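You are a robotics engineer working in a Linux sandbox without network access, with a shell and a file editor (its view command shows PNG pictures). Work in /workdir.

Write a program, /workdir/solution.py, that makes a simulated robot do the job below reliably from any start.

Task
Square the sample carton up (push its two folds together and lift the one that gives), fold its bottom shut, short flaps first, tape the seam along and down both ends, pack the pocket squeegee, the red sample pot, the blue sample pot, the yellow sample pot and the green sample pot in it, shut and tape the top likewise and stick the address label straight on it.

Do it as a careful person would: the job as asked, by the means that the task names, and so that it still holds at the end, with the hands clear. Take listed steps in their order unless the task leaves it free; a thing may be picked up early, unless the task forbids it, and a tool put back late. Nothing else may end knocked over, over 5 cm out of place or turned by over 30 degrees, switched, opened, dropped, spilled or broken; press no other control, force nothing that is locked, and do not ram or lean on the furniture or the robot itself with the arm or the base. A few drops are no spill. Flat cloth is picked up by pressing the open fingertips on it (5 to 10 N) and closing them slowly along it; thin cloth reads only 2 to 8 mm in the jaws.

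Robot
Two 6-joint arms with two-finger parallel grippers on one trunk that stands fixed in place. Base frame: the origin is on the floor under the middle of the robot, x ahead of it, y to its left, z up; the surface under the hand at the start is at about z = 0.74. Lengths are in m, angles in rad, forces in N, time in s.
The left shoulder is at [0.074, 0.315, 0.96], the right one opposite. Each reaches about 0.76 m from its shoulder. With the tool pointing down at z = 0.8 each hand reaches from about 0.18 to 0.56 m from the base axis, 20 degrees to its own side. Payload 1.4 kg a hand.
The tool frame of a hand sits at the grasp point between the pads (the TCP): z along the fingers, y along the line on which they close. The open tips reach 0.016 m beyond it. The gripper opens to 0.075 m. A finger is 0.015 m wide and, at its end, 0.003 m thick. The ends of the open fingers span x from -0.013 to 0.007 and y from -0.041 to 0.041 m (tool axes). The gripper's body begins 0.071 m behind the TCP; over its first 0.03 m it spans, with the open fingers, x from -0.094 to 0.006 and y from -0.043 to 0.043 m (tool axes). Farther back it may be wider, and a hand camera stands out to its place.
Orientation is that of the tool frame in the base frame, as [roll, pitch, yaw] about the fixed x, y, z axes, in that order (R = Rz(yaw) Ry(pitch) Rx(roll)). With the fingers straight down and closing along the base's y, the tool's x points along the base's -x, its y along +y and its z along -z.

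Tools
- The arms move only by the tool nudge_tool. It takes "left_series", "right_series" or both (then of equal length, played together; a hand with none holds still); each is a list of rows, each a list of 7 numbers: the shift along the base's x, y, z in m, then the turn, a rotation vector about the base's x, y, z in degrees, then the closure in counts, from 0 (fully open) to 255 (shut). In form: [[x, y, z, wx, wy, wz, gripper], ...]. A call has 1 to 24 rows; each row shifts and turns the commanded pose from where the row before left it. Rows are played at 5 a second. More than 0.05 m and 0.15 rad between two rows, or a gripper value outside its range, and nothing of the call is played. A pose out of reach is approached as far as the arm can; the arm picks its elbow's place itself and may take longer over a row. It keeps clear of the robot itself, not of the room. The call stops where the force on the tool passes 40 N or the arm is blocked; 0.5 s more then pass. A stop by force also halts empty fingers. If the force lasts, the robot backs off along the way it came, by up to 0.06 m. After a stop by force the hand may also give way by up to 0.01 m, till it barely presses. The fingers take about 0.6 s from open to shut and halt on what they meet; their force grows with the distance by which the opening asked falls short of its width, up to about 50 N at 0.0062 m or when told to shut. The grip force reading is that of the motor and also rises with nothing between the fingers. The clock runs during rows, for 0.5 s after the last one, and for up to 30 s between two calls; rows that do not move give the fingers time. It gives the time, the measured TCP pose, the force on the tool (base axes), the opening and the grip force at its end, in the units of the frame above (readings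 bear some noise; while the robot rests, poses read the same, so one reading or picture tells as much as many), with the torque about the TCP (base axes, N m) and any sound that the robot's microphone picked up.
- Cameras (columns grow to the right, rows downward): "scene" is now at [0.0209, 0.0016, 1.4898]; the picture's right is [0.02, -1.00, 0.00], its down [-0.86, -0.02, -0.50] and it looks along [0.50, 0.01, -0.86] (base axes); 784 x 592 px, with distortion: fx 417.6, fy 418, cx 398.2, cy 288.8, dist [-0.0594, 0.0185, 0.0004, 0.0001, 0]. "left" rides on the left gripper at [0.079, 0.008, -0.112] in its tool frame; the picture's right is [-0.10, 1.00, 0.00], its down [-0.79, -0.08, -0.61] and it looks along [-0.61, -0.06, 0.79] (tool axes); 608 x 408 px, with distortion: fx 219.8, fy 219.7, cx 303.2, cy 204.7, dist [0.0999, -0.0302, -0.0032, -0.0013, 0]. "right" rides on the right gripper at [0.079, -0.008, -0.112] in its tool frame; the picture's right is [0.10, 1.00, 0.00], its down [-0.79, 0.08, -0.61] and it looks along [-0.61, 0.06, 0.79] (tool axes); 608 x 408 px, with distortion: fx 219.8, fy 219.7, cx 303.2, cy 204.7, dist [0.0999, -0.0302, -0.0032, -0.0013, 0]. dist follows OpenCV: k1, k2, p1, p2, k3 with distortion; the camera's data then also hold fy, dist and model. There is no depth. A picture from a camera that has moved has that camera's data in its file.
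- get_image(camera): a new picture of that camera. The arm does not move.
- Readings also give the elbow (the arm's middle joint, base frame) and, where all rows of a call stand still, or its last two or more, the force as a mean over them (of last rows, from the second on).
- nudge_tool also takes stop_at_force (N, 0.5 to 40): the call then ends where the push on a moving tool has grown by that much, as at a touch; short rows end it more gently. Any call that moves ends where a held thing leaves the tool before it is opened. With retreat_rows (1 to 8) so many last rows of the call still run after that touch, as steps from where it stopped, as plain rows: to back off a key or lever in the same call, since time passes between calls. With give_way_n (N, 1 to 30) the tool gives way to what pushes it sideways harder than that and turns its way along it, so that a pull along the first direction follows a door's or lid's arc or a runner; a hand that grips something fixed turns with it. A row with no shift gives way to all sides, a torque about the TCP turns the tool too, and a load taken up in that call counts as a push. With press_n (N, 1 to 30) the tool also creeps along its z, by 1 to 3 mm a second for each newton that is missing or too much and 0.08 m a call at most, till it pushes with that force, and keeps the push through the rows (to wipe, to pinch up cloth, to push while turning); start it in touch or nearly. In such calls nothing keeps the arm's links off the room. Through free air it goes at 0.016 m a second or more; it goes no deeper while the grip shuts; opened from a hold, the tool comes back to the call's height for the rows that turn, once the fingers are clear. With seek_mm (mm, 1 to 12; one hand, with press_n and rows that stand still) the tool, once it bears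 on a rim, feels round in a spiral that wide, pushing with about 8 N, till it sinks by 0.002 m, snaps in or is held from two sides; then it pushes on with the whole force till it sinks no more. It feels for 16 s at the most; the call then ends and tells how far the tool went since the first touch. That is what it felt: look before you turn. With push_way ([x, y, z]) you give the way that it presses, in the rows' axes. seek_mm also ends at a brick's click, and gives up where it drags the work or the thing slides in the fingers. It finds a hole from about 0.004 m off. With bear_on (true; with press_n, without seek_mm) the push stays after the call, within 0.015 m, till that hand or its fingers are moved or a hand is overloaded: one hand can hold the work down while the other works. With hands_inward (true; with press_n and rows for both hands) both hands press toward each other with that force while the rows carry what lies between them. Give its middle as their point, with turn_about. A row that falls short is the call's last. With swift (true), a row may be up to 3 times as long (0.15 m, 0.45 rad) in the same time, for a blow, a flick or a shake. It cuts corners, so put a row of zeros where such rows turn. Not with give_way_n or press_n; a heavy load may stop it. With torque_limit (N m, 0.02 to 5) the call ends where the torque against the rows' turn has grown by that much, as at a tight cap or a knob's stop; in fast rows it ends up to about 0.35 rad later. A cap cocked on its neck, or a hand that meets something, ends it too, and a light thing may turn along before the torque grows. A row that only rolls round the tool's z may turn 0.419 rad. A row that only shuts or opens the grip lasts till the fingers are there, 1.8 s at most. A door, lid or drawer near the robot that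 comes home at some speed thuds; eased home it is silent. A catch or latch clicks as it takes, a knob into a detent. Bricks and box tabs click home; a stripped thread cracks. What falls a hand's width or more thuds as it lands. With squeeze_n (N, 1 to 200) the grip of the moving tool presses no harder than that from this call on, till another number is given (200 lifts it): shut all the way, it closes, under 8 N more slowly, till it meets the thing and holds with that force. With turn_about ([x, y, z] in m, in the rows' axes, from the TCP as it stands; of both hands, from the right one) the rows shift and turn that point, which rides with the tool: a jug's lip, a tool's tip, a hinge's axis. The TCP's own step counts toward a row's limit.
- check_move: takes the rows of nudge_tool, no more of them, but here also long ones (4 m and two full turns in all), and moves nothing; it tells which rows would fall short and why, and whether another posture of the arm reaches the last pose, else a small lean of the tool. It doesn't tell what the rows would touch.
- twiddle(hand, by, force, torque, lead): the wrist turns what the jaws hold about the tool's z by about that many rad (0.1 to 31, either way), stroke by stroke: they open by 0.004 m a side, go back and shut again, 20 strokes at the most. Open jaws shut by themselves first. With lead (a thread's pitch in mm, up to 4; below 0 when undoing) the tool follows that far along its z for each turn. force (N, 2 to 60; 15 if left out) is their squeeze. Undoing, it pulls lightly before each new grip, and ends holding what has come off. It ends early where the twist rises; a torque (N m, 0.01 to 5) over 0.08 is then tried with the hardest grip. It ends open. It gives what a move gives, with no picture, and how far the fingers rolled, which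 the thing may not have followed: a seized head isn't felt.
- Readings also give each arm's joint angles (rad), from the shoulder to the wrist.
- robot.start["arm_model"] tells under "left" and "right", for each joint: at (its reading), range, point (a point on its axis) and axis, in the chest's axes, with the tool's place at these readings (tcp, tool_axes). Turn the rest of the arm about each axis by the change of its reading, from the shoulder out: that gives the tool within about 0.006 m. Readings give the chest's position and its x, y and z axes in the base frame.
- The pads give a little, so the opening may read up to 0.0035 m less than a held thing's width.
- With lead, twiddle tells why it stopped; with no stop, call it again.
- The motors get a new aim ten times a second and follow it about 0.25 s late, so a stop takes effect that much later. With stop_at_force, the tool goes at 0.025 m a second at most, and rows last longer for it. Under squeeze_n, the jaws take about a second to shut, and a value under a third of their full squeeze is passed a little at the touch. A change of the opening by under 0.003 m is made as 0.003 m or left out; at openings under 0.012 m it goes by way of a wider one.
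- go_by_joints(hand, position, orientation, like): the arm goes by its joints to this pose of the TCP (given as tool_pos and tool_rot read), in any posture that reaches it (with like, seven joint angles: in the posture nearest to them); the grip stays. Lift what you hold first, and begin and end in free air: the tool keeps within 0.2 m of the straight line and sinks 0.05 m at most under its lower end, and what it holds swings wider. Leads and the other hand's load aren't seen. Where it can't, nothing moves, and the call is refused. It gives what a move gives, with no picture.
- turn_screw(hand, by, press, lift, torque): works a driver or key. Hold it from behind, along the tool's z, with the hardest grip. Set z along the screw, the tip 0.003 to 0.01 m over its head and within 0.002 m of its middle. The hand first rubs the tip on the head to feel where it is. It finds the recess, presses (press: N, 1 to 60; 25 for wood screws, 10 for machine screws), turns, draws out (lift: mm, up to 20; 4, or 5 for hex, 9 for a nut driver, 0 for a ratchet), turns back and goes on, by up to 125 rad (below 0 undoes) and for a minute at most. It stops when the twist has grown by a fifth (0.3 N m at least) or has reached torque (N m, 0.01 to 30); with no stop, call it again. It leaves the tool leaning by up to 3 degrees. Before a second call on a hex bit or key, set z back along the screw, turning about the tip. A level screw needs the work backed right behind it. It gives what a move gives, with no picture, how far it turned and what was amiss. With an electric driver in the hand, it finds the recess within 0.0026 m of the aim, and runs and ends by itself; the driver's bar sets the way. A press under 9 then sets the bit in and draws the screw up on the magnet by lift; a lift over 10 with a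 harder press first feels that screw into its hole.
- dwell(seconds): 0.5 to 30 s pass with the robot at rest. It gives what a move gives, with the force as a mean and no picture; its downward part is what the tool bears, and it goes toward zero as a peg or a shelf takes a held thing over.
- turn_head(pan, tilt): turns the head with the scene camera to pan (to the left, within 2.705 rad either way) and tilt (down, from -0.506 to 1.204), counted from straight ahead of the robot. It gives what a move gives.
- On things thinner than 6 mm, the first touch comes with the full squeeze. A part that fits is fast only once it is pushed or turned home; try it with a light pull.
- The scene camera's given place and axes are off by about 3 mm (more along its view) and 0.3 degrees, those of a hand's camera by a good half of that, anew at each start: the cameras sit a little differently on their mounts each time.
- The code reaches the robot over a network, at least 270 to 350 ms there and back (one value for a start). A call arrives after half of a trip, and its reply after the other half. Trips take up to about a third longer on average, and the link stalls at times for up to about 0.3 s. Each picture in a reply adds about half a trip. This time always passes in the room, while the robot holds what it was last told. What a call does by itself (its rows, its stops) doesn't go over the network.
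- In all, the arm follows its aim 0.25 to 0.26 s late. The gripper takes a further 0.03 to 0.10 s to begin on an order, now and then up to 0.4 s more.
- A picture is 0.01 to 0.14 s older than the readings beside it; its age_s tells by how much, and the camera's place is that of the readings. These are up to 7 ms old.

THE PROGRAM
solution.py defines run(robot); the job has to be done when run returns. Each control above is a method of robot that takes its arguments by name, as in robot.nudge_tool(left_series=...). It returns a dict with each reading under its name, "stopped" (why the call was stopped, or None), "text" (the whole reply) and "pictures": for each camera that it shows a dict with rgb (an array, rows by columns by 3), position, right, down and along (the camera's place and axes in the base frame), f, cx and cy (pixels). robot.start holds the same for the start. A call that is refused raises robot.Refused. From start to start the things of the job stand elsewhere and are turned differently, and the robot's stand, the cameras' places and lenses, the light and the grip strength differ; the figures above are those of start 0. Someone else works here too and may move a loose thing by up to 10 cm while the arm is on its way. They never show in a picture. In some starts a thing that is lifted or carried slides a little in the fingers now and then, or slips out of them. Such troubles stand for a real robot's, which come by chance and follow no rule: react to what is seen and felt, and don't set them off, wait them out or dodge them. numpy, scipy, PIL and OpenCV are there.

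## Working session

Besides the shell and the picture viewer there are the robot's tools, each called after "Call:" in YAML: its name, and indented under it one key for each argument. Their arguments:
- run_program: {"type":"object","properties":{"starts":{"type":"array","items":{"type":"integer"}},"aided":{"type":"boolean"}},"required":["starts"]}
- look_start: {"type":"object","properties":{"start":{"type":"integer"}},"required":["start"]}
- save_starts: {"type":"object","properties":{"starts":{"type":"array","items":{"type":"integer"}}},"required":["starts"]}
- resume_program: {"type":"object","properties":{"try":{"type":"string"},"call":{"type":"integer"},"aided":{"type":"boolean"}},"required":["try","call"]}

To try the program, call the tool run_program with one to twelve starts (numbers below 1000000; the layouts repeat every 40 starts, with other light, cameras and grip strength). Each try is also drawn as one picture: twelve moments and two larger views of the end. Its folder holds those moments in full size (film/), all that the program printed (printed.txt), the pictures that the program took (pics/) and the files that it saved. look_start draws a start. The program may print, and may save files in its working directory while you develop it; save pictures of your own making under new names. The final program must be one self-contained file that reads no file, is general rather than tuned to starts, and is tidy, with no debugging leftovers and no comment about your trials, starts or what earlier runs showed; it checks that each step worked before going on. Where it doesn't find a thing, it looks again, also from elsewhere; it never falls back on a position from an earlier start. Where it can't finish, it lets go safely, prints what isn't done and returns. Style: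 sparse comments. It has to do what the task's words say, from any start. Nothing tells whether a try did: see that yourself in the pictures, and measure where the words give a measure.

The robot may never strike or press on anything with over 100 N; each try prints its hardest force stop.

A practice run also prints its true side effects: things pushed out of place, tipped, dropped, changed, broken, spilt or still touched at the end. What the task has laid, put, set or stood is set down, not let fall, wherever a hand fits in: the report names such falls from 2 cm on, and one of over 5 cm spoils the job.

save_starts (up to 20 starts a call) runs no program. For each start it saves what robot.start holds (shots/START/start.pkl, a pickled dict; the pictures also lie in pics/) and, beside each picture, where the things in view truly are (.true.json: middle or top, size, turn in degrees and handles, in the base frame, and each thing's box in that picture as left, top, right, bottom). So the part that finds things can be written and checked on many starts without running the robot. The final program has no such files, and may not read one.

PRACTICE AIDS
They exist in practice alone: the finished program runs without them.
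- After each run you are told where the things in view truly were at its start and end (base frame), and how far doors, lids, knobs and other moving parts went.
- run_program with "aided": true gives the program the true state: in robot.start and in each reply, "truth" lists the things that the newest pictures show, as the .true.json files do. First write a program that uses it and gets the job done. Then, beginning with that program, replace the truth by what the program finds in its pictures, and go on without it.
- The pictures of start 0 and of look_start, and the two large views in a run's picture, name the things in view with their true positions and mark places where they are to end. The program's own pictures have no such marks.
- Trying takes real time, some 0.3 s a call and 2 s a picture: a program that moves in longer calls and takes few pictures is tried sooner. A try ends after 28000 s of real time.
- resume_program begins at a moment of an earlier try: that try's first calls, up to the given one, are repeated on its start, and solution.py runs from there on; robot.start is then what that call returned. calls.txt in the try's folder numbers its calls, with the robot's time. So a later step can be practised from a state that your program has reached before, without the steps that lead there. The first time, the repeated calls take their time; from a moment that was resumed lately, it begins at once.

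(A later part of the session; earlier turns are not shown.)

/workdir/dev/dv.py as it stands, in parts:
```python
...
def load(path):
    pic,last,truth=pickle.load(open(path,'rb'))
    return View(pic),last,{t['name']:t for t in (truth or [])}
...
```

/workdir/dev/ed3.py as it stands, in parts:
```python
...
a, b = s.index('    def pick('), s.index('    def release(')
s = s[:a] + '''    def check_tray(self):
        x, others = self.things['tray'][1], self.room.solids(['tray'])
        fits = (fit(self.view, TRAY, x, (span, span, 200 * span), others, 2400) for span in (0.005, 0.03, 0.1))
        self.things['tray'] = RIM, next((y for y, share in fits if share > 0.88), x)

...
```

View /workdir/pics/b.png

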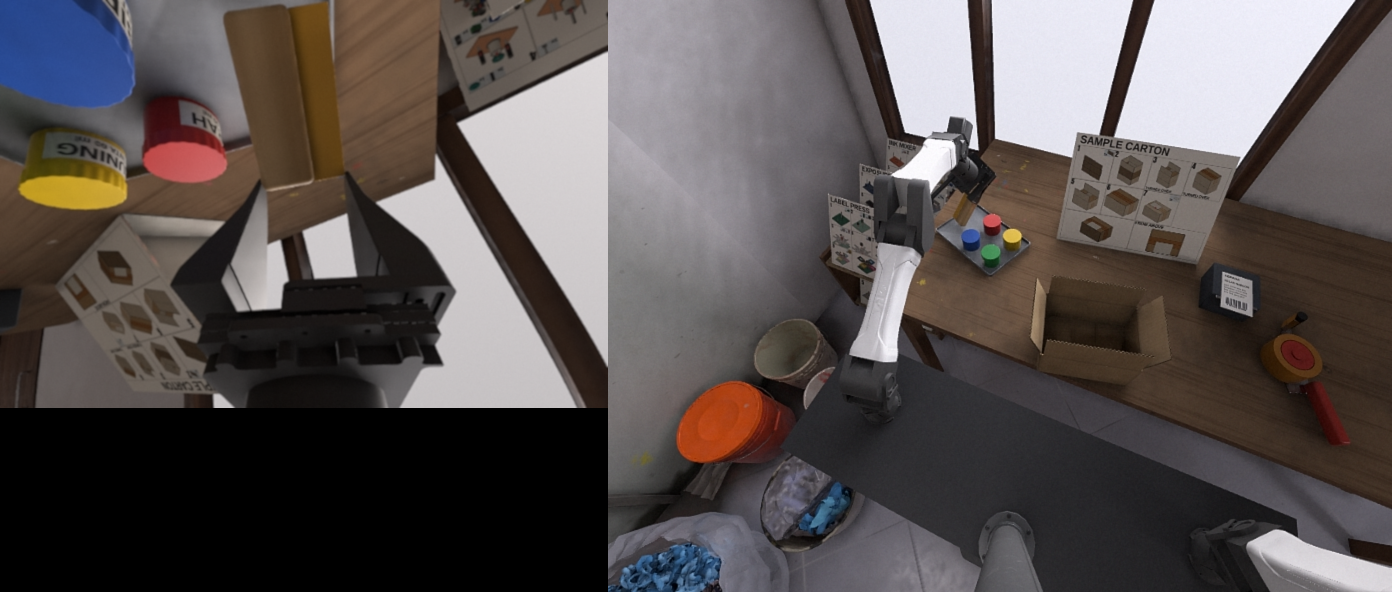

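```bash
cd /workdir; cat > dev/ends.py <<'E'
"""ends.py RUN : last scene picture of each try, cropped about the carton"""
import sys, glob, json, numpy as np
from PIL import Image, ImageDraw
ds = sorted(glob.glob('/workdir/runs/%s_*' % sys.argv[1]))
S = Image.new('RGB', (1300, 300 * ((len(ds) + 3) // 4)))
for i, d in enumerate(ds):
    best = None
    for f in sorted(glob.glob(d + '/pics/*_scene.png'), key=lambda f: -int(f.split('/')[-1].split('_')[0])):
        c = json.load(open(f[:-3] + 'json'))
        v = np.array([0.39, -0.06, 0.82]) - c['position']
        z = v @ c['along']; px = c['cx'] + c['f'] * (v @ c['right']) / z; py = c['cy'] + c['f'] * (v @ c['down']) / z
        if 130 < px < 650: break
    m = Image.open(f).crop((int(px - 115), int(py - 106), int(px + 115), int(py + 106))).resize((325, 300), Image.LANCZOS)
    ImageDraw.Draw(m).text((4, 4), d.split('_')[-1], fill='yellow')
    S.paste(m, (i % 4 * 325, i // 4 * 300))
S.save('/workdir/pics/b.png')
E
python3 dev/ends.py 081
```

```text
(no output)
```

View /workdir/pics/b.png

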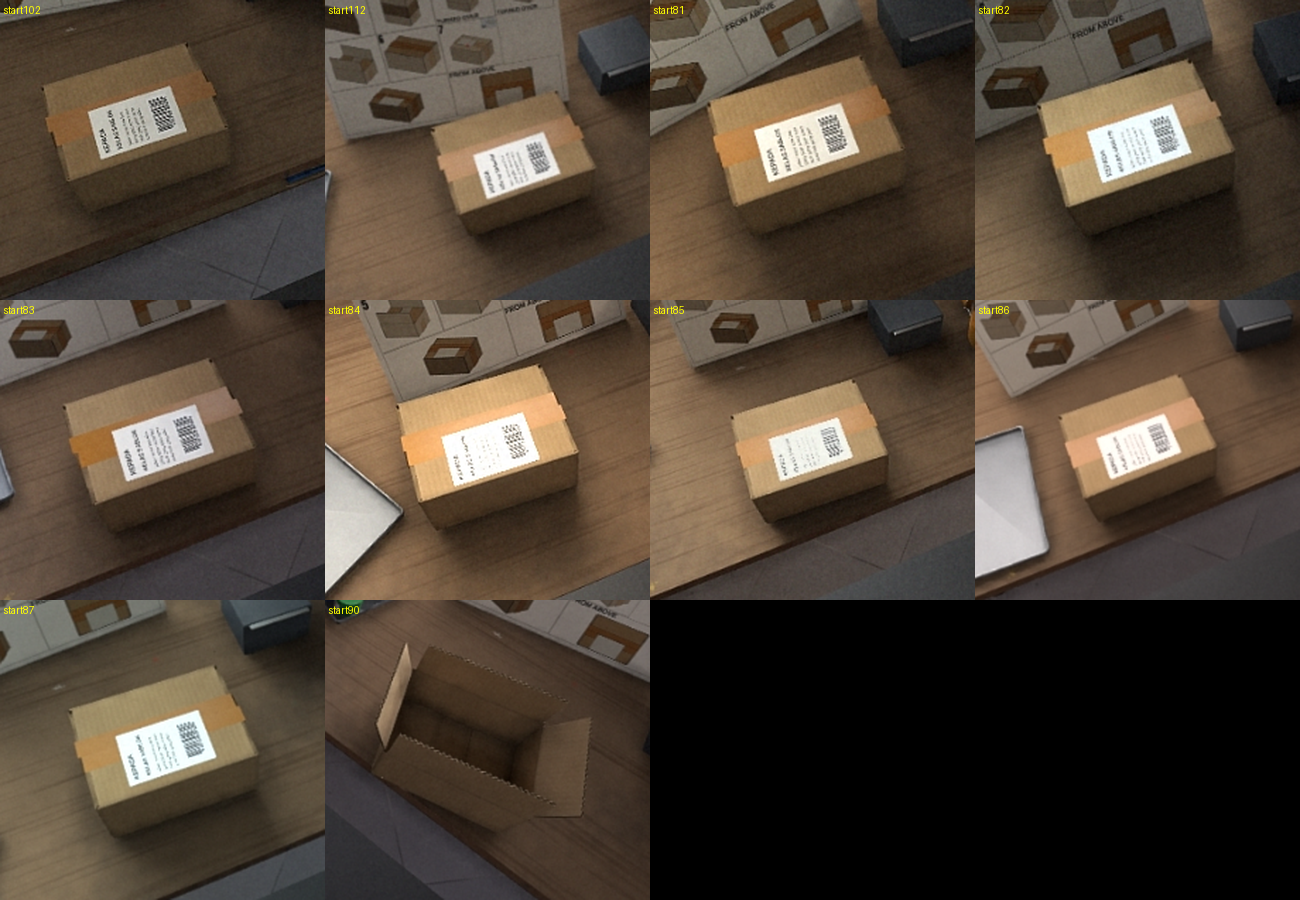

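```bash
cd /workdir/dev; cat job.py
```

```text
SHAPES = {'tray': RIM, 'feeder': BERTH, 'gun': GUN, 'squeegee': SQUEEGEE, **dict.fromkeys(POTS, POT)}
TAPING = vec(0.43, -0.1, -53)
PANS = -0.1, 0.15, -0.35


class Bench:
    """Finds the things and gets the hands and the carton to where a step needs them."""

    def __init__(self, robot):
        self.body = Body(robot)
        self.room = Room(self.body)
        self.things = self.room.things
        self.pan = self.view = self.seen = self.gun_home = None
        self.in_hand = self.upright = self.label_turn = self.grip_for_label = None
        self.packed, self.backdrops, self.loose, self.flap_blocked = [], {}, {}, False
        self.rng = np.random.default_rng(0)

    @property
    def carton(self):
        return self.things['carton'][1]

    @property
    def roll(self):
        return self.things['carton'][0].roll

    def expect(self, spot=None, roll=None, walls=None, short=None, long=None):
        x = self.carton.copy()
        for part, value in ((np.s_[:3], spot), (3, walls), ([5, 7], short), ([4, 6], long)):
            if value is not None:
                x[part] = value
        self.things['carton'] = Carton(self.roll if roll is None else roll), x

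    def rim(self, x):
        return axes_of(x, MIDDLE[self.roll] + 0.047)

    def top(self, x):
        return axes_of(x, MIDDLE[self.roll] + 0.053)

    def look(self, pan=PANS[0]):
        if self.pan != pan:
            self.body.call('turn_head', pan=pan, tilt=1.0)
            self.pan = pan
        self.view = self.body.look()
        return self.view

    def park(self, *hands):
        goals = {h: PARK[h] for h in hands or SIDE if np.linalg.norm(self.body.aim(h)[0] - PARK[h][0]) > 0.02}
        if goals:
            self.room.travel(**goals)

    def views(self, h):
        """Pictures of one side of the table, from the head and then from that side's hand."""
        self.park(h)
        for pan in (0.4, 0.1, 0.7):
            yield self.look(pan * SIDE[h])
        for turn in (0, -30, 30):
            R = rot(Z, turn * SIDE[h] + 15 * (h == 'left') - 15)
            self.room.travel(**{h: (vec(0.06, 0.3 * SIDE[h], 1.0) + 0.27 * R[:, 0], R @ rot(Y, -5) @ DOWN)})
            yield self.body.look(h)

    def spot(self, view, name):
        pots = [self.things[colour][1] for colour in POTS if colour in self.things]
        if name in POTS:
            return find_pot(view, name, self.on_carton)
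        if name == 'squeegee':
            return find_squeegee(view, pots, self.on_carton)
        if name == 'tray':
            return find_tray(view, self.things['squeegee'][1], pots) if 'squeegee' in self.things else None
        return {'feeder': find_label, 'gun': find_gun}[name](view)

    def on_carton(self, point):
        return bool((abs((point - self.carton[:2]) @ rot(Z, self.carton[2])[:2, :2]) < (HALF_L, HALF_W)).all())

    def search(self, h, *names, also=()):
        missing = [*names, *also]
        for view in self.views(h):
            for name in list(missing):
                x = self.spot(view, name)
                if x is not None:
                    self.things[name] = SHAPES[name], x
                    missing.remove(name)
            if not set(missing) & set(names):
                return
        raise Trouble('not found: ' + ', '.join(name for name in names if name in missing))

    def calibrate(self):
        """Learns how the arms and cameras truly stand. Gives a new picture, if the carton lay still meanwhile."""
        body = self.body
        self.park()
        views = [self.look(pan) for pan in (0.4, -0.55, -0.1)]
        view, (flat, share) = max(((view, find_flat(view)) for view in views[::-1]), key=lambda seen: min(seen[1][1], 0.8))
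        if share < 0.5:
            raise Trouble('the flat carton was not found')
        survey, good = Survey(body, view, flat), dict.fromkeys(SIDE, 0)
        for other in views:
            if other is not view:
                survey.add(other)
        for h in SIDE:
            for pose in survey_poses(h, flat, self.room.judge(h, width=0.075), self.rng):
                self.room.travel(**{h: pose})
                good[h] += survey.add(body.look(h))
            self.park(h)
        flat = survey.finish()
        self.things['carton'] = Carton(0), flat_carton(flat)
        view = self.look()
        return view if min(good.values()) > 2 and np.abs((find_flat(view)[0] - flat) * vec(1, 1, 0.15)).max() < 0.004 else None

    def take_stock(self):
        view = self.calibrate() or self.calibrate() or self.calibrate()
        if view is None:
            raise Trouble('the hands could not be checked against the carton')
        self.room.edge = find_table_edge(view)
        self.backdrops = {pan: backdrop(view if pan == PANS[0] else self.look(pan), self.carton) for pan in PANS}
        feet = [ends for ends in starmap(find_poster, product(self.backdrops.values(), (0.2, 0.26, 0.32))) if ends is not None]
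        if feet:
            self.room.add_poster(max(feet, key=lambda ends: min(ends[1, 1] - ends[0, 1], 0.38)))
        self.search('left', *POTS, 'squeegee', 'tray')
        self.search('right', 'feeder', 'gun')
        self.gun_home, self.room.unknown_below = self.things['gun'][1], TABLE
        self.park()
        self.see_carton()

    def locate(self, pan, walls=0.0, short=0.0, long=0.0, former=None):
        """The carton in a new picture and how well it fits. Its angles are free by so much; it may lie as it formerly did."""
        view, (shape, x) = self.look(pan), self.things['carton']
        if x[3] < 3 and not walls:
            flat, share = find_flat(view)
            return shape, flat_carton(flat), share + 0.06
        view.backdrop = self.backdrops[pan]
        others, angles = self.room.solids(['carton']), vec(walls, long, short, long, short)

        def likely(shape, guess):
            rough = fit(view, shape, guess, (0.12, 0.12, 35, walls, 0, 0, 0, 0), others, 7200)[0]
            return shape, *fit(view, shape, rough, (0.012, 0.012, 5, *angles), others)
        states = [x]
        if walls and not shape.roll:
            states += [np.r_[x[:3], angle, x[4:]] for angle in (10, 35, 60, 88) if abs(angle - x[3]) > 12]
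        for flap in np.flatnonzero(angles[1:]) + 4:
            states += [np.where(np.arange(8) == flap, angle, y) for y in states for angle in (5, 50) if abs(angle - x[flap]) > 22]
        fits = [(shape, *fit(view, shape, x, (0.025, 0.025, 10, *angles), others, 2400 if any(angles) else 1200))]
        fits += [likely(shape, y) for y in states] + ([likely(*former)] if former else [])
        trust = [(1.03 if y is fits[0][1] else 1) * (1.08 if abs(y - x)[3:].max() < 22 else 1) for _, y, _ in fits]
        shape, x, share = fits[np.argmax(np.multiply(trust, [explained(view, s, y, others) for s, y, _ in fits]))]
        if walls and x[3] > 45 and not shape.roll:
            x = fit(view, MOUTH, x, (0, 0, 0, *angles), others, 200)[0]
        return shape, x, share

    def see_carton(self, **free):
        sightings = []
        for pan in PANS:
            sightings.append((*self.locate(pan, **free), pan, self.view))
            if sightings[-1][2] > 0.6:
                break
        shape, x, share, *seen = max(sightings, key=lambda sighting: sighting[2])
        if share < 0.48:
            raise Trouble('the carton is not as it should be')
        self.things['carton'], self.seen = (shape, x), seen
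        return x

    def in_place(self):
        pan, before = self.seen
        view = self.look(pan)
        view.backdrop = before.backdrop
        return still_there(before, view, *self.things['carton']) > 0.45

    def ways_up(self, station, height, skip=()):
        return {h: way_up(self.room.judge(h, skip, self.body.opening(h), self.room.held[h]), pose, height) for h, pose in station.items()}

    def descend(self, ways):
        self.body.move(**{h: way[-2::-1] for h, way in ways.items()}, step=0.025)
        self.body.settle(*ways)

    def rise(self, height, *hands, skip=()):
        self.body.relax(*hands)
        self.body.move(**{h: way[1:] for h, way in self.ways_up({h: self.body.aim(h) for h in hands}, height, skip).items()}, step=0.03)

    def begin(self, station, height, need=None, usual=None, **openings):
        """Brings the hands down to their first station at the carton, which is first put where the step has room."""
        for _ in range(4):
            if need:
                self.arrange(need, usual)
            poses = station(self.carton)
            self.body.jaws(rows=1, **{h: openings.get(h, 0) for h in poses})
            ways = self.ways_up(poses, height)
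            self.room.travel(**{h: way[-1] for h, way in ways.items()})
            if self.in_place():
                self.descend(ways)
                return self.carton
            self.park(*ways)
            self.see_carton()
        raise Trouble('the carton does not stay in its place')

    def finish(self, height, **free):
        self.rise(height, *SIDE)
        self.park()
        return self.see_carton(**free)

    def standing_room(self, roll, x, pressed=True):
        gap = Blocks(self.room.blocks(['carton']) + FULL_TRAY.blocks(self.things['tray'][1])).clearance(outline(roll, x))
        return min(gap, 3 * gap - 0.012, 0.5 * (x[0] - self.room.edge - (0.095 if roll % 180 and pressed else 0.05)))

    def clamp_room(self, roll, *spots, askew=False):
        """The room that both hands have on the carton at these spots, and their best stances."""
        best = dict.fromkeys(SIDE, (-1.0, (0, 0)))
        for turn, pitch, h in product((0, -8, 8, -16, 16) if askew else (0,), (30, 45, 15, 58, 0, -15, 70), SIDE):
            if best[h][0] < (0.004 if turn else 0.012):
                room = self.room.spare([{h: clamp(x, MIDDLE[roll], (pitch, turn), 0, 0.018)[h]} for x in spots])
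                best[h] = max(best[h], (room - 0.0003 * abs(turn), (pitch, turn)))
        rooms, stances = zip(*best.values())
        return min(rooms), stances

    def arrange(self, need, usual, pressed=True):
        """Puts the carton where a step has the room that it needs, near its usual spot."""
        upright = self.carton[3] > 45

        def worth(spot, clamped=upright):
            x = np.r_[spot, self.carton[3:]]
            room = min(self.standing_room(self.roll, x, pressed), 0.012)
            if room > -0.01:
                room = min(room, need(x), self.clamp_room(self.roll, x)[0] if clamped else 1.0)
            return room - 0.0007 * (((spot - usual) / vec(0.08, 0.08, 12)) ** 2).sum() - 0.1 * (room < -0.01)
        if worth(self.carton[:3], False) > 0.008:
            return
        best = best_spot(worth, usual)
        for slack in (0.004, 0.006, 0.009):
            near = (abs(self.carton[:3] - best) < (0.006, 0.006, 2.5)).all() or worth(self.carton[:3], False) > worth(best) - slack
            if near or upright and self.clamp_room(self.roll, self.carton, askew=True)[0] < -0.008:
                return
            (self.carry if upright else self.slide)(best)

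    def sliding_way(self, x, spot):
        """Spots that lead the flat carton past the things beside it."""
        def leg(a, b):
            return np.linspace(a, b, int(max(np.linalg.norm((b - a)[:2]) / 0.02, abs(b - a)[2] / 8)) + 2)

        def room(way):
            rooms = [min(0.02, self.standing_room(0, np.r_[y, self.carton[3:]])) for y in way]
            return min(rooms) + 0.2 * np.mean(rooms) - 0.0002 * len(way)
        halfways = (x + (spot - x) * shares for shares in product((0, 0.5, 1), repeat=3))
        return max((np.r_[leg(x, halfway), leg(halfway, spot)[1:]] for halfway in halfways), key=room)

    def slide(self, spot):
        body = self.body
        x = self.begin(lambda x: {h: dragging(h, x, x, 0, 0.015) for h in SIDE}, 0.08)[:3]
        body.move(**{h: [dragging(h, x, x, force) for force in (0, 6)] for h in SIDE}, step=0.008)
        off = {h: (body.pose(h)[0] - body.aim(h)[0]) * vec(1, 1, 0) for h in SIDE}
        way = [*self.sliding_way(x, spot), spot, spot]
        body.follow([{h: shifted(dragging(h, b, a, 6), off[h]) for h in SIDE} for a, b in zip(way, way[1:])], limit=5, yielding=SIDE, step=0.012)
        body.let_up(*SIDE)
        self.expect(spot)
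        self.finish(0.07)

    def take(self, stance, need=None, usual=None):
        height = MIDDLE[self.roll]

        def station(x):
            if self.room.spare([clamp(x, height, stance(x), 0, 0.015)]) < -0.012:
                raise Trouble('the hands have no room at the carton')
            return clamp(x, height, stance(x), 0, 0.02)
        x = self.begin(station, 0.08, need, usual)
        self.body.through([clamp(x, height, stance(x), force) for force in (0, self.clamp_force())], step=0.008, rest=2)
        return x, stance(x)

    def clamp_force(self):
        return 10 if self.packed else 6

    def convey(self, stations, **pace):
        """Moves the clamped carton a stretch at a time, as long as it keeps the hands apart."""
        body = self.body
        for k in range(0, len(stations), 2):
            body.through(stations[k:k + 2], **pace)
            felt, meant = (np.linalg.norm(where('left')[0] - where('right')[0]) for where in (body.pose, body.aim))
            if felt < meant - 0.02:
                raise Trouble('the carton slipped from the hands')

    def put(self, spot, roll, stance):
        height = MIDDLE[roll]
        self.body.through([clamp(spot, height - 0.002, stance, self.clamp_force()), clamp(spot, height, stance),
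                           clamp(spot, height, stance, 0, 0.022)], step=0.008)
        self.expect(spot, roll)
        self.finish(0.08, **self.loose)

    def carry(self, goal):
        """Carries the carton toward a spot, as far as the hands have room without a new hold."""
        def hold(*spots):
            return self.clamp_room(self.roll, *spots, askew=self.clamp_room(self.roll, self.carton)[0] < 0.003)
        x = self.carton[:3]
        enough = min(0.008, hold(x)[0], hold(goal)[0]) - 0.002
        spot = next((y for y in np.linspace(goal, x, 4)[:3] if hold(x, y)[0] > enough), (x + goal) / 2)
        x, stance = self.take(lambda x: hold(x, spot)[1])
        height, force, weight = MIDDLE[self.roll] + 0.018, self.clamp_force(), 0.6 * len(self.packed)
        self.convey([clamp(y, height, stance, force, weight=weight) for y in np.linspace(x[:3], spot, 6)], step=0.012, turn=0.05)
        self.put(spot, self.roll, stance)

    def roll_over(self):
        """Turns the carton a quarter turn forward between both hands."""
        roll, below, ahead, usual = self.roll, MIDDLE[self.roll], FORWARD[self.roll], vec(0.41, -0.06, -90)

        def station(spot, share, force=0.0):
            a = np.radians(88 * share)
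            height = below * np.cos(a) + ahead * np.sin(a) + np.interp(share, (0, 0.7, 1), (0.02, 0.016, 0.006))
            return clamp(x[:3] + min(1.0, 2 * share) * (spot - x[:3]), height, (first - 88 * share, 0), force)

        def taking_room(x, stance=(66, 0)):
< truncated lines 307-479 >
...0)
            body.through([station(x, share, 55, max(0.0, 1.6 * share - 0.6)) for share in np.linspace(1, 0, 8)], step=0.015)
            self.expect(walls=np.clip(x[3], 88, 92), short=85)
            if self.finish(0.06, short=20)[[5, 7]].min() > 55 and not blocked:
                self.flap_blocked = False
                return self.expect(short=88)
        raise Trouble('the short flaps do not stay down')

    def taping_room(self, x):
        top, r = self.top(x), ROLLER_RADIUS
        u, loads = top[1], (NOTHING, held_by((GRIP_AT, GRIP), GUN_BEADS))
        early = (WALL + 0.015, -0.055, 5), (WALL, 0.018, 8), (0.025, r, 15, -8 * Z)
        late = (-WALL - 0.008, r + 0.002, 33), (-WALL - 0.006, -0.012, 45), (-WALL, -0.058, 47, 4 * u), (-WALL - 0.02, -0.05, 32)
        return min(self.room.spare([{'left': on_seam(top, 18), 'right': rolling(top, *w)} for w in early], (0.036, 0.024), loads),
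                   self.room.spare([{'left': on_corner(top, 12), 'right': rolling(top, *w)} for w in late], (0, 0.024), loads))

    def steadying(self):
        """The right hand's hold and opening while the far flap is folded. Over the goods it must keep the short flap down."""
        return (on_flap_root, 0.0) if self.packed else (astride_near_flap, 0.04)

    def folding_room(self, x):
        rim = self.rim(x)
        room = self.room.spare([{'left': on_far_flap(rim, -22), 'right': self.steadying()[0](rim, 1)}, {'left': on_far_flap(rim, 88, 0.6)},
                                {'left': holding_far_flap(rim, 88, 1.0), 'right': on_near_flap(rim, -22)}])
        return min(room, 0.009 + 0.25 * self.taping_room(x))

    def crease(self, h, first, station):
        """Leads one hand's long flap shut. A station is made from the angle, the moment and the other hand's counterpush."""
        for angle in (-8, 0, 6, 13, 21, 29, 37, 46, 55, 64, 73, 81, 88):
            if angle > first - 12:
                moment = np.interp(angle, (-5, 0, 10, 35, 90), (0, 0.2, 0.4, 0.48, 0.46))
                self.body.move(**station(angle, moment, 14 * moment * np.cos(np.radians(angle))), step=0.012)
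                self.body.correct(h, 5, False)
                self.flap_blocked = np.linalg.norm(self.body.lag(h)) > 0.04
                if self.flap_blocked:
                    raise Trouble('a long flap is blocked')

    def fold_far(self):
        """The right hand keeps the carton in place."""
        body, (hold, opening) = self.body, self.steadying()

        def station(x):
            return {'left': on_far_flap(self.rim(x), x[6] - 22), 'right': hold(self.rim(x), height=0.02)}
        x = self.begin(station, 0.07, self.folding_room, TAPING, right=opening)
        rim = self.rim(x)
        try:
            if opening:
                body.move(right=hold(rim), step=0.008)
                body.jaws(right=0.001)
            body.follow([{'right': hold(rim, share)} for share in (0.12, 0.55, 1)], limit=4, yielding=['right'], step=0.008)
            self.crease('left', x[6], lambda a, moment, push: {'left': on_far_flap(rim, a, moment), 'right': hold(rim, 1, push)})
            body.wait(8)
            body.relax('left')
            body.move(left=[on_far_flap(rim, a, max(0, a - 55) / 90) for a in (88, 78, 68, 58, 48, 30)], step=0.012)
        finally:
            body.let_up(*SIDE)
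            body.jaws(right=opening)
        body.move(right=shifted(body.aim('right'), 0.025 * Z), step=0.012)
        self.expect(long=(x[4], 48))

    def fold_near(self):
        """The left hand keeps the carton in place and the far flap down."""
        body = self.body
        x = self.begin(lambda x: {'left': holding_far_flap(self.rim(x), x[6] - 16), 'right': on_near_flap(self.rim(x), x[4] - 22)}, 0.05, self.folding_room, TAPING)
        rim = self.rim(x)
        body.follow([{'left': holding_far_flap(rim, x[6] + share * (88 - x[6]), 0.52 * share)} for share in (0, 0.25, 0.5, 0.75, 1)], limit=4, step=0.012)
        body.follow([{'left': holding_far_flap(rim, 88, moment)} for moment in (0.8, 1.0)], limit=4, yielding=['left'], step=0.012)
        self.crease('right', x[4], lambda a, moment, push: {'left': holding_far_flap(rim, 88, np.interp(a, (40, 85), (1.0, 0.6)), push),
                                                            'right': on_near_flap(rim, a, moment)})
        body.wait(30)
        # The left hand leaves first: its fingertip may have dug into the card.
        for h, on_flap in (('left', holding_far_flap), ('right', on_near_flap)):
            way = [on_flap(rim, a, max(0, a - 55) / 90) for a in (88, 78, 68, 58, 48, 36)]
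            body.relax(h)
            body.move(**{h: way + [shifted(way[-1], 0.04 * Z)] * (h == 'left')}, step=0.012)
        self.expect(long=52)

    def fold_long(self):
        if self.flap_blocked and self.carton[6] < 15:
            self.fold_short()
        self.loose = {'long': 16}
        for _ in range(5):
            (self.fold_far if self.carton[6] < 32 else self.fold_near)()
            if self.finish(0.06, long=16)[[4, 6]].min() > 40:
                return
        raise Trouble('the long flaps do not stay down')

    def close_look(self, h, name, least):
        """A thing's place, turn and height as the hand above it sees them."""
        view, (shape, x), others = self.body.look(h), self.things[name], self.room.solids([name])
        fits = [fit(view, shape, (*x, 0), (span, span, 6 * (name not in POTS), 0.008), others, 2400) for span in (0.006, 0.013, 0.02)]
        return surest(fits, least * (0.83 if name == 'squeegee' else 1))

    def hover(self, h, name, grasp, opening):
        """Lowers an open hand round a thing after a close look at it."""
        least = 0.8
        for _ in range(5):
            shape, x = self.things[name]
            pose = grasp(x)
            self.body.jaws(**{h: opening}, rows=1)
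            ways = self.ways_up({h: pose}, 0.085, [name])
            self.room.travel(**{h: ways[h][-1]})
            seen = self.close_look(h, name, least)
            if seen is not None:
                self.things[name] = shape, seen[:3]
                turn, o = rot(Z, seen[2] - x[2]), standing_at(x)[0] - (seen[3] - np.clip(seen[3], -0.004, 0.003)) * Z
                way = [(standing_at(seen)[0] + turn @ (p - o), turn @ R) for p, R in ways[h]]
                if np.linalg.norm(seen[:2] - x[:2]) > 0.005 and min(self.body.margin(h, pose) for pose in way[:3]) < 0.07:
                    continue
                self.descend({h: way[1:]})
                self.body.move(**{h: way[0]}, step=0.015)
                if self.body.lag(h)[2] < 0.012:
                    self.body.settle(h)
                    return way[0]
                self.rise(0.085, h, skip=[name])
            self.search(h, name)
            if np.linalg.norm((self.things[name][1] - x)[:2]) < 0.008:
                least = max(0.6, least - 0.1)
        raise Trouble(f'the {name} is not where it was seen')

    def lift_gun(self, grasp):
        body = self.body
        for _ in range(3):
            pose = self.hover('right', 'gun', grasp, 0.06)
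            body.jaws(right=0, rows=5)
            if 0.017 < body.width('right') < 0.03:
                x = self.things.pop('gun')[1]
                o, G = standing_at(x)
                self.room.held['right'] = held_by(pose, carried(GUN_BEADS, o + GUN_HEIGHT * Z, G))
                body.load['right'] = 3.7, (o + G @ vec(0.015, 0, GUN_HEIGHT) - pose[0]) @ pose[1]
                return x
            body.jaws(right=0.06)
            self.rise(0.09, 'right')
            self.search('right', 'gun')
        raise Trouble('the tape gun could not be gripped')

    def lay_gun(self, x, pose):
        body = self.body
        body.move(right=shifted(pose, 0.012 * Z), step=0.02)
        body.settle('right')
        body.move(right=pose, step=0.008)
        body.load['right'], self.room.held['right'], self.things['gun'] = (0.0, np.zeros(3)), NOTHING, (GUN, x)
        body.move(right=pose)
        body.jaws(right=0.06)
        self.rise(0.09, 'right', skip=['gun'])

    @staticmethod
    def turned_gun(x, yaw):
        return vec(*x[:2] + ((rot(Z, x[2]) - rot(Z, yaw)) @ HUB)[:2], yaw)

    def wrist_turn(self, x):
        """How far the gun must be turned for the hand to take it with the camera toward its nose."""
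        return next((turn for turn in range(0, 60, 2) if self.body.margin('right', on_handle(self.turned_gun(x, x[2] + turn))) > 0.09), 0)

    def turn_gun(self, yaw):
        ends = self.things['gun'][1], self.turned_gun(self.things['gun'][1], yaw)
        grip = max((rot(Y, -pitch) @ DOWN for pitch in (5, 15, 25, 35)), key=lambda g: min(0.2, *(self.body.margin('right', on_handle(y, grip=g)) for y in ends)))
        x = self.lift_gun(lambda x: on_handle(x, grip=grip))
        way = [self.turned_gun(x, a) for a in np.linspace(x[2], yaw, 5)]
        self.body.move(right=[shifted(on_handle(y, grip=grip), 0.015 * Z) for y in way], step=0.015, turn=0.06)
        self.lay_gun(way[-1], on_handle(way[-1], grip=grip))

    def take_gun(self):
        x = self.things['gun'][1]
        if self.wrist_turn(x) > 8:
            self.turn_gun(x[2] + self.wrist_turn(x))
        self.lift_gun(lambda x: on_handle(x, self.wrist_turn(x)))
        self.room.held['right'] = held_by((GRIP_AT, GRIP), GUN_BEADS)
        self.rise(0.12, 'right')

    def return_gun(self):
        x = self.turned_gun(self.gun_home, self.gun_home[2] + self.wrist_turn(self.gun_home))
        ways = self.ways_up({'right': shifted(on_handle(x), 0.012 * Z)}, 0.11)
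        self.room.travel(right=ways['right'][-1])
        self.body.move(right=ways['right'][:0:-1], step=0.025)
        self.lay_gun(x, on_handle(x))

    def straighten_gun(self):
        self.search('right', 'gun')
        if abs(self.things['gun'][1][2] - self.gun_home[2]) > 20:
            self.turn_gun(self.gun_home[2])
        self.park()

    def hold_seam(self):
        """Presses both long flaps shut with the left hand. Gives its pose for a push along the seam."""
        body = self.body
        top = self.top(self.begin(lambda x: {'left': on_seam(self.top(x), 0, 0.055)}, 0.04, left=0.07))
        body.follow([{'left': on_seam(top, force, z)} for force, z in ((1, 0.032), (4, 0.022), (8, 0.012), (14, 0.002))], limit=3, step=0.012)
        body.jaws(left=0.036)
        body.relax('left')
        body.move(left=on_seam(top, 18), step=0.012)
        p, R = body.pose('left')

        def brace(push):
            return pressing((p, R), push * top[1] - 18 * Z, p + R @ PAD_EDGE)
        body.move(left=brace(0), step=0.012)
        self.expect(long=90)
        return brace

    def glide(self, top, *way):
        """Takes the gun through the air, round an edge of the carton."""
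        self.body.relax('right')
        self.body.move(right=[rolling(top, *w) for w in way], step=0.01, turn=0.05)
        self.body.settle('right')

    def roll_tape(self, top, *way):
        """Rolls the gun on the carton. Gives how far the roller stands from its aim at the end."""
        for w in way:
            self.body.follow([{'right': rolling(top, *w)}], limit=6, yielding=['right'], step=0.008, turn=0.05)
            lag = roller_of(self.body.pose('right')) - roller_of(self.body.aim('right'))
            if abs(lag[2]) > 0.03 or self.body.width('right') < 0.012:
                raise Trouble('the tape gun lost its way on the carton')
        return lag

    def start_tape(self, top, brace):
        """Sticks the tape's end to the right wall and rolls it up. Gives the carton's top as the roller felt it."""
        body, u = self.body, top[1]
        self.room.travel(right=rolling(top, WALL + 0.02, 0.05, 5))
        for force, lean in ((6, 5), (8, -3), (9, 1)):
            self.glide(top, (WALL + 0.012, -0.056, lean))
            self.roll_tape(top, (WALL, -0.056, lean, -2 * u))
            body.heard = ''
            body.move(left=brace(0.7 * force), right=rolling(top, WALL, -0.056, lean, -force * u), step=0.008)
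            off = self.roll_tape(top, *[(WALL, z, lean, -force * u) for z in (-0.045, -0.033, -0.021, -0.011)]) @ u
            top = (top[0] + (off - np.clip(off, -0.005, 0.005)) * u, *top[1:])
            body.relax('right')
            body.move(left=brace(0), right=rolling(top, WALL + 0.003, -0.007, lean), step=0.01)
            if 'rip' in body.heard:
                return top
            self.glide(top, (WALL + 0.012, -0.011, 5))
        raise Trouble('the tape does not stick')

    def lay_tape(self, top):
        body, u, r = self.body, top[1], ROLLER_RADIUS

        def along(*places):
            return [(s, r, np.interp(s, (-0.1, -0.02, 0.025, 0.1), (32, 20, 15, 12)), -np.interp(s, (-0.1, -0.06), (6, 8)) * Z) for s in places]
        self.glide(top, (WALL + 0.002, 0.018, 8), (HALF_L - 0.01, 0.018, 12))
        self.roll_tape(top, (HALF_L - 0.011, r, 12, -3 * Z), *along(0.095, 0.078, 0.06, 0.042, 0.025))
        body.move(left=[(*body.aim('left'), 0.15 * body.goal['left'][2]), shifted(on_seam(top, 0, 0.025), -0.025 * u)], step=0.012)
        body.jaws(left=0, rows=1)
        body.move(left=[on_corner(top, 0, 0.03), on_corner(top, 0, 0.012)], step=0.02)
        body.settle('left')
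        body.follow([{'left': on_corner(top, force)} for force in (3, 8, 14)], limit=3, yielding=['left'], step=0.012)
        self.roll_tape(top, *along(0.02, 0, -0.02, -0.04, -0.06, -0.08, -0.095))
        self.glide(top, (-0.098, r + 0.002, 32), (-0.105, r + 0.008, 32), (-WALL - 0.008, r + 0.002, 33))
        self.glide(top, (-WALL - 0.008, -0.002, 38), (-WALL - 0.006, -0.012, 45))
        self.roll_tape(top, (-WALL, -0.012, 46, 2 * u), *[(-WALL, z, 47, 4 * u) for z in (-0.014, -0.024, -0.036, -0.048, -0.058)])
        body.heard = ''
        for lean in (42, 37, 32, 28, 24):
            if lean > 35 or 'snap' not in body.heard:
                self.roll_tape(top, (-WALL, -0.058, lean, 4 * u))
        body.relax('right')
        body.move(right=[rolling(top, *w) for w in ((-WALL - 0.002, -0.058, 32), (-WALL - 0.02, -0.05, 30), (-WALL - 0.02, 0, 22), (-WALL - 0.015, 0.06, 15))], step=0.012)
        body.move(right=rolling(top, 0.15, 0.07, 10))

    def is_taped(self):
        c, u, w = self.top(self.see_carton())
        end = c - (HALF_L + 0.002) * u
        return taped_share(self.seen[1], c - 0.09 * u, c + 0.09 * u, w) > 0.6 and taped_share(self.seen[1], end - 0.015 * Z, end - 0.04 * Z, w) > 0.2

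    def tape(self):
        self.loose = {'long': 16}
        for _ in range(2):
            self.arrange(self.taping_room, TAPING)
            self.take_gun()
            self.see_carton()
            brace = self.hold_seam()
            self.lay_tape(self.start_tape(self.top(self.see_carton()), brace))
            self.body.let_up('left')
            self.rise(0.07, 'left')
            self.return_gun()
            self.park()
            if self.is_taped():
                return self.expect(short=90)
        raise Trouble('the tape does not lie on the seam')
```

```bash
cd /workdir/dev; sed -n 305,482p job.py
```

```text
        def taking_room(x, stance=(66, 0)):
            return self.room.spare([clamp(x, below, stance, 0, 0.015)])

        def worth(spot):
            load = held_by(clamp(x, below, (first, 0))['left'], outline(roll, x))
            room = min(self.room.spare([station(spot, share) for share in (0.25, 0.5, 0.75)], loads=(load, NOTHING)),
                       self.room.spare([clamp(spot, ahead, (first - 88, 0), 0, 0.015)]),
                       self.standing_room(roll + 90, np.r_[spot, x[3:]]), self.clamp_room(roll + 90, spot)[0])
            return min(room, 0.012) - 0.0007 * (((spot - usual) / vec(0.05, 0.05, 8)) ** 2).sum()
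        self.loose = {}
        x, (first, _) = self.take(lambda x: max(((66, 0), (58, 0), (73, 0)), key=lambda s: min(0.01, taking_room(x, s))), taking_room, usual)
        spot = best_spot(worth, usual)
        self.loose = {'walls': 8 * (roll == 0), 'former': self.things['carton']}
        self.expect(spot, roll + 90, short=0, long=0)
        self.convey([station(spot, share, 6) for share in np.linspace(0, 1, 14)], step=0.02, turn=0.08)
        self.put(spot, roll + 90, (first - 88, 0))
        if self.roll == roll:
            raise Trouble('the carton falls back')


def best_spot(worth, usual):
    best = vec(*usual)
    for enough, ys, turns in ((0.011, (-0.08, -0.03, 0.02, 0.07), (-14, 0, 14)), (0.003, (-0.12, 0.11, 0.15, 0.19), (-20, -7, 7, 20))):
        if worth(best) < enough:
            start = max((vec(x, y, turn) + usual for x in (-0.09, -0.045, 0, 0.045) for y in ys for turn in turns), key=worth)
            best = max(best, climb(worth, start, (0.025, 0.025, 8), 90, 0.011), key=worth)
    return best


def flat_carton(x):
    return vec(*x[:2] + 0.075 * _rz(x[2])[:2, 0], np.degrees(x[2]), 2, 0, 0, 0, 0)


class Folder(Bench):
    """Squares the carton, folds its flaps and tapes them."""

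    def scoop_slope(self, x):
        """The room for the right hand at the flat carton's fold, and its best slope."""
        return max((min(most, self.room.spare([{'right': scooping(x, along, 0, slope)} for along in (0.268, 0.238)], (0, 0.075))), slope) for slope, most in ((36, 0.012), (45, 0.007)))

    def squaring_room(self, x):
        square = np.r_[tube(x, 0, 0, 0)[:2], x[2], 90, x[4:]]
        return min(self.scoop_slope(x)[0], self.room.spare([{'right': squeezing(x, 0.37)}], (0, 0.075)),
                   self.room.spare([{'left': backstop(x, lean, 0, 0.01), 'right': shearing(x, a, 5, 0.01)} for lean, a in ((48, 15), (54, 120))]),
                   self.clamp_room(0, square)[0])

    def expect_walls(self, angle):
        self.expect((*tube(self.carton, 0.075 * np.cos(np.radians(angle)), 0, 0)[:2], self.carton[2]), walls=angle)

    def open_tube(self):
        """Lifts the right fold and pushes it toward the left one until the walls part."""
        body, spans = self.body, []

        def station(x, gap=0.008, along=0.27, height=0.018):
            return {'left': backstop(x, 30, height if gap else -0.003, gap), 'right': scooping(x, along, height, self.scoop_slope(x)[1])}
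        x = self.begin(station, 0.08, self.squaring_room, (0.38, -0.12, -95), right=0.075)
        body.through([station(x, *under) for under in ((0.005, 0.266, -0.003), (0, 0.25, -0.003), (0, 0.236, 0.002), (0, 0.225, 0.03))], step=0.006)
        body.move(right=squeezing(x, 0.37), step=0.006)
        for force in (6, 11, 16, 20, 24, 27, 30):
            body.move(left=backstop(x, 30, force=force), right=squeezing(x, 0.363 - 0.0003 * force, force), step=0.006, rest=2)
            spans.append(np.linalg.norm(body.pose('right')[0] - body.pose('left')[0]))
            if spans[0] - spans[-1] > 0.008:
                break
        body.wait(3)
        _, u, _ = axes_of(x)
        body.move(right=[shifted(body.pose('right'), d) for d in (0.03 * u - 0.02 * Z, 0.085 * u - 0.03 * Z, 0.1 * u)], step=0.012)
        body.let_up('left')
        body.move(left=shifted(body.aim('left'), 0.008 * (Z - u)), step=0.01)
        self.expect(walls=14)
        self.finish(0.08, walls=12)

    def raise_walls(self):
        """Pushes the right fold up and over toward the left one."""
        body = self.body
        x = self.begin(lambda x: {'left': backstop(x, 48, 0.018, 0.008), 'right': shearing(x, x[3], 0, 0.02)}, 0.08)
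        body.move(left=[backstop(x, 48, 0.004, -0.002), backstop(x, 48, gap=-0.002)], right=shearing(x, x[3]), step=0.006)
        first = max(x[3] + 3, 35)
        body.move(right=[shearing(x, a, np.interp(a, (10, 35), (6, 4))) for a in (x[3], *np.linspace(x[3] + 3, first, 6))], step=0.008)
        body.follow([{'right': shearing(x, a, 4)} for a in np.arange(first + 8, 110, 9)], limit=9, step=0.01)
        body.move(left=backstop(x, 54, gap=-0.002), step=0.006)
        body.follow([{'right': shearing(x, a, 4)} for a in (114, 121, 121)], limit=9, step=0.01)
        body.wait(30)
        body.relax('right')
        body.move(right=[shearing(x, a, 2 * (a > 95)) for a in range(114, 60, -7)] + [shearing(x, 63, 0, 0.02)], step=0.012)
        body.move(left=backstop(x, 48, 0.005, 0.012), step=0.01)
        self.expect_walls(68)
        self.finish(0.08, walls=16)

    def rock(self, angle, seconds):
        """Leads the upper wall over, so that the creases are bent to that angle for a while."""
        body, braced = self.body, self.carton[3] < 78

        def station(x):
            return {'right': on_tube(x, x[3], height=0.015), **({'left': backstop(x, 48, 0.018, 0.008)} if braced else {})}

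        def lead(angles):
            for a in angles:
                body.follow([{'right': on_tube(x, a, np.interp(a, (90, 135), (12, 9)), 0.08 * (a - x[3]))}], limit=6, yielding=['right'], step=0.01)
                if a < 100 and body.lag('right')[2] < -0.012:
                    raise Trouble('the hand slipped on the upper wall')
        x = self.begin(station, 0.05)
        if braced:
            body.move(left=[backstop(x, 48, 0.004, -0.002), backstop(x, 48, gap=-0.002)], step=0.006)
        body.move(right=[on_tube(x, x[3], force) for force in (0, 12)], step=0.008)
        if braced:
            lead(np.arange(x[3] + 5, 101, 6))
            body.move(left=[backstop(x, 48, 0.004, 0.02), backstop(x, 60, 0.06, 0.07)], step=0.015)
            self.park('left')
        first = 98 if braced else x[3]
        lead([*np.linspace(first, angle, int(abs(angle - first) / 7) + 2)[1:], angle])
        body.wait(seconds)
        body.relax('right')
        body.move(right=[on_tube(x, a, 8 * (1 - share), 0.08 * (angle - x[3]) * (1 - share)) for a, share in zip(np.linspace(angle, 91, 6), np.linspace(0, 1, 6))], step=0.01)
        self.expect_walls(88)
        return self.finish(0.06, walls=16)[3]

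    def square_up(self):
        seconds, back, least, self.loose = 20, 90, 74, {'walls': 16}
        for _ in range(10):
            angle = self.carton[3]
            if abs(angle - 90) < 1.6:
                return
            if angle < 5:
                self.expect(walls=2)
                self.open_tube()
            elif angle < least:
                self.raise_walls()
                least = 55
            elif angle < 90:
                self.rock(137, seconds)
                seconds, back = 30, 90
            else:
                back -= 1.2 * (angle - 90)
                self.rock(back, 0.5)
        raise Trouble('the carton does not stay square')

    def turn_bottom_up(self):
        if not self.roll:
            self.square_up()
            self.roll_over()

    def stand_upright(self):
        while self.roll < 270:
            self.roll_over()

    def splay_long(self):
        """Bends the long flaps out a little, as the short ones do not pass a flap that leans in."""
        body = self.body

        def station(x, angle, moment=0.0):
            return {h: inside_long_flap(h, self.rim(x), angle, moment) for h in SIDE}
        x = self.begin(lambda x: station(x, 26), 0.05, lambda x: self.room.spare([station(x, a) for a in (26, -20)]), (0.41, -0.06, -88))
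        body.move(**station(x, 2), step=0.008)
        body.follow([station(x, *bend) for bend in ((-3, 0.15), (-9, 0.3), (-15, 0.36), (-19, 0.38), (-19, 0.38))], limit=3, step=0.008)
        body.wait(4)
        body.relax(*SIDE)
        body.through([station(x, -8), station(x, 8)], step=0.01)
        self.expect(long=-5)
        self.finish(0.05)

    def fold_short(self):
        body, deepest, self.loose = self.body, {'left': 135, 'right': 118 if self.packed else 135}, {'short': 20}

        def station(x, share, first=-25, pushing=1.0):
            angles = {h: first + share * (deepest[h] - first) for h in SIDE}
            return {h: on_short_flap(h, self.rim(x), a, pushing * np.interp(a, (-5, 0, 30, 140), (0, 0.08, 0.2, 0.42))) for h, a in angles.items()}
        for _ in range(3):
            if self.packed or self.flap_blocked:
                self.splay_long()
            first, self.flap_blocked = min(0, *self.carton[[5, 7]]) - 25, True
            x = self.begin(lambda x: station(x, 0, first, 0), 0.06, lambda x: self.room.spare([station(x, share) for share in (0, 0.4, 1)]), (0.41, -0.06, -88))
            body.through([station(x, share, first) for share in np.linspace(0.07, 1, 14)], step=0.012)
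            blocked = max(body.lag(h)[2] for h in SIDE) > 0.012
            body.wait(1 if blocked else 30)
            body.through([station(x, share, 55, max(0.0, 1.6 * share - 0.6)) for share in np.linspace(1, 0, 8)], step=0.015)
            self.expect(walls=np.clip(x[3], 88, 92), short=85)
            if self.finish(0.06, short=20)[[5, 7]].min() > 55 and not blocked:
```

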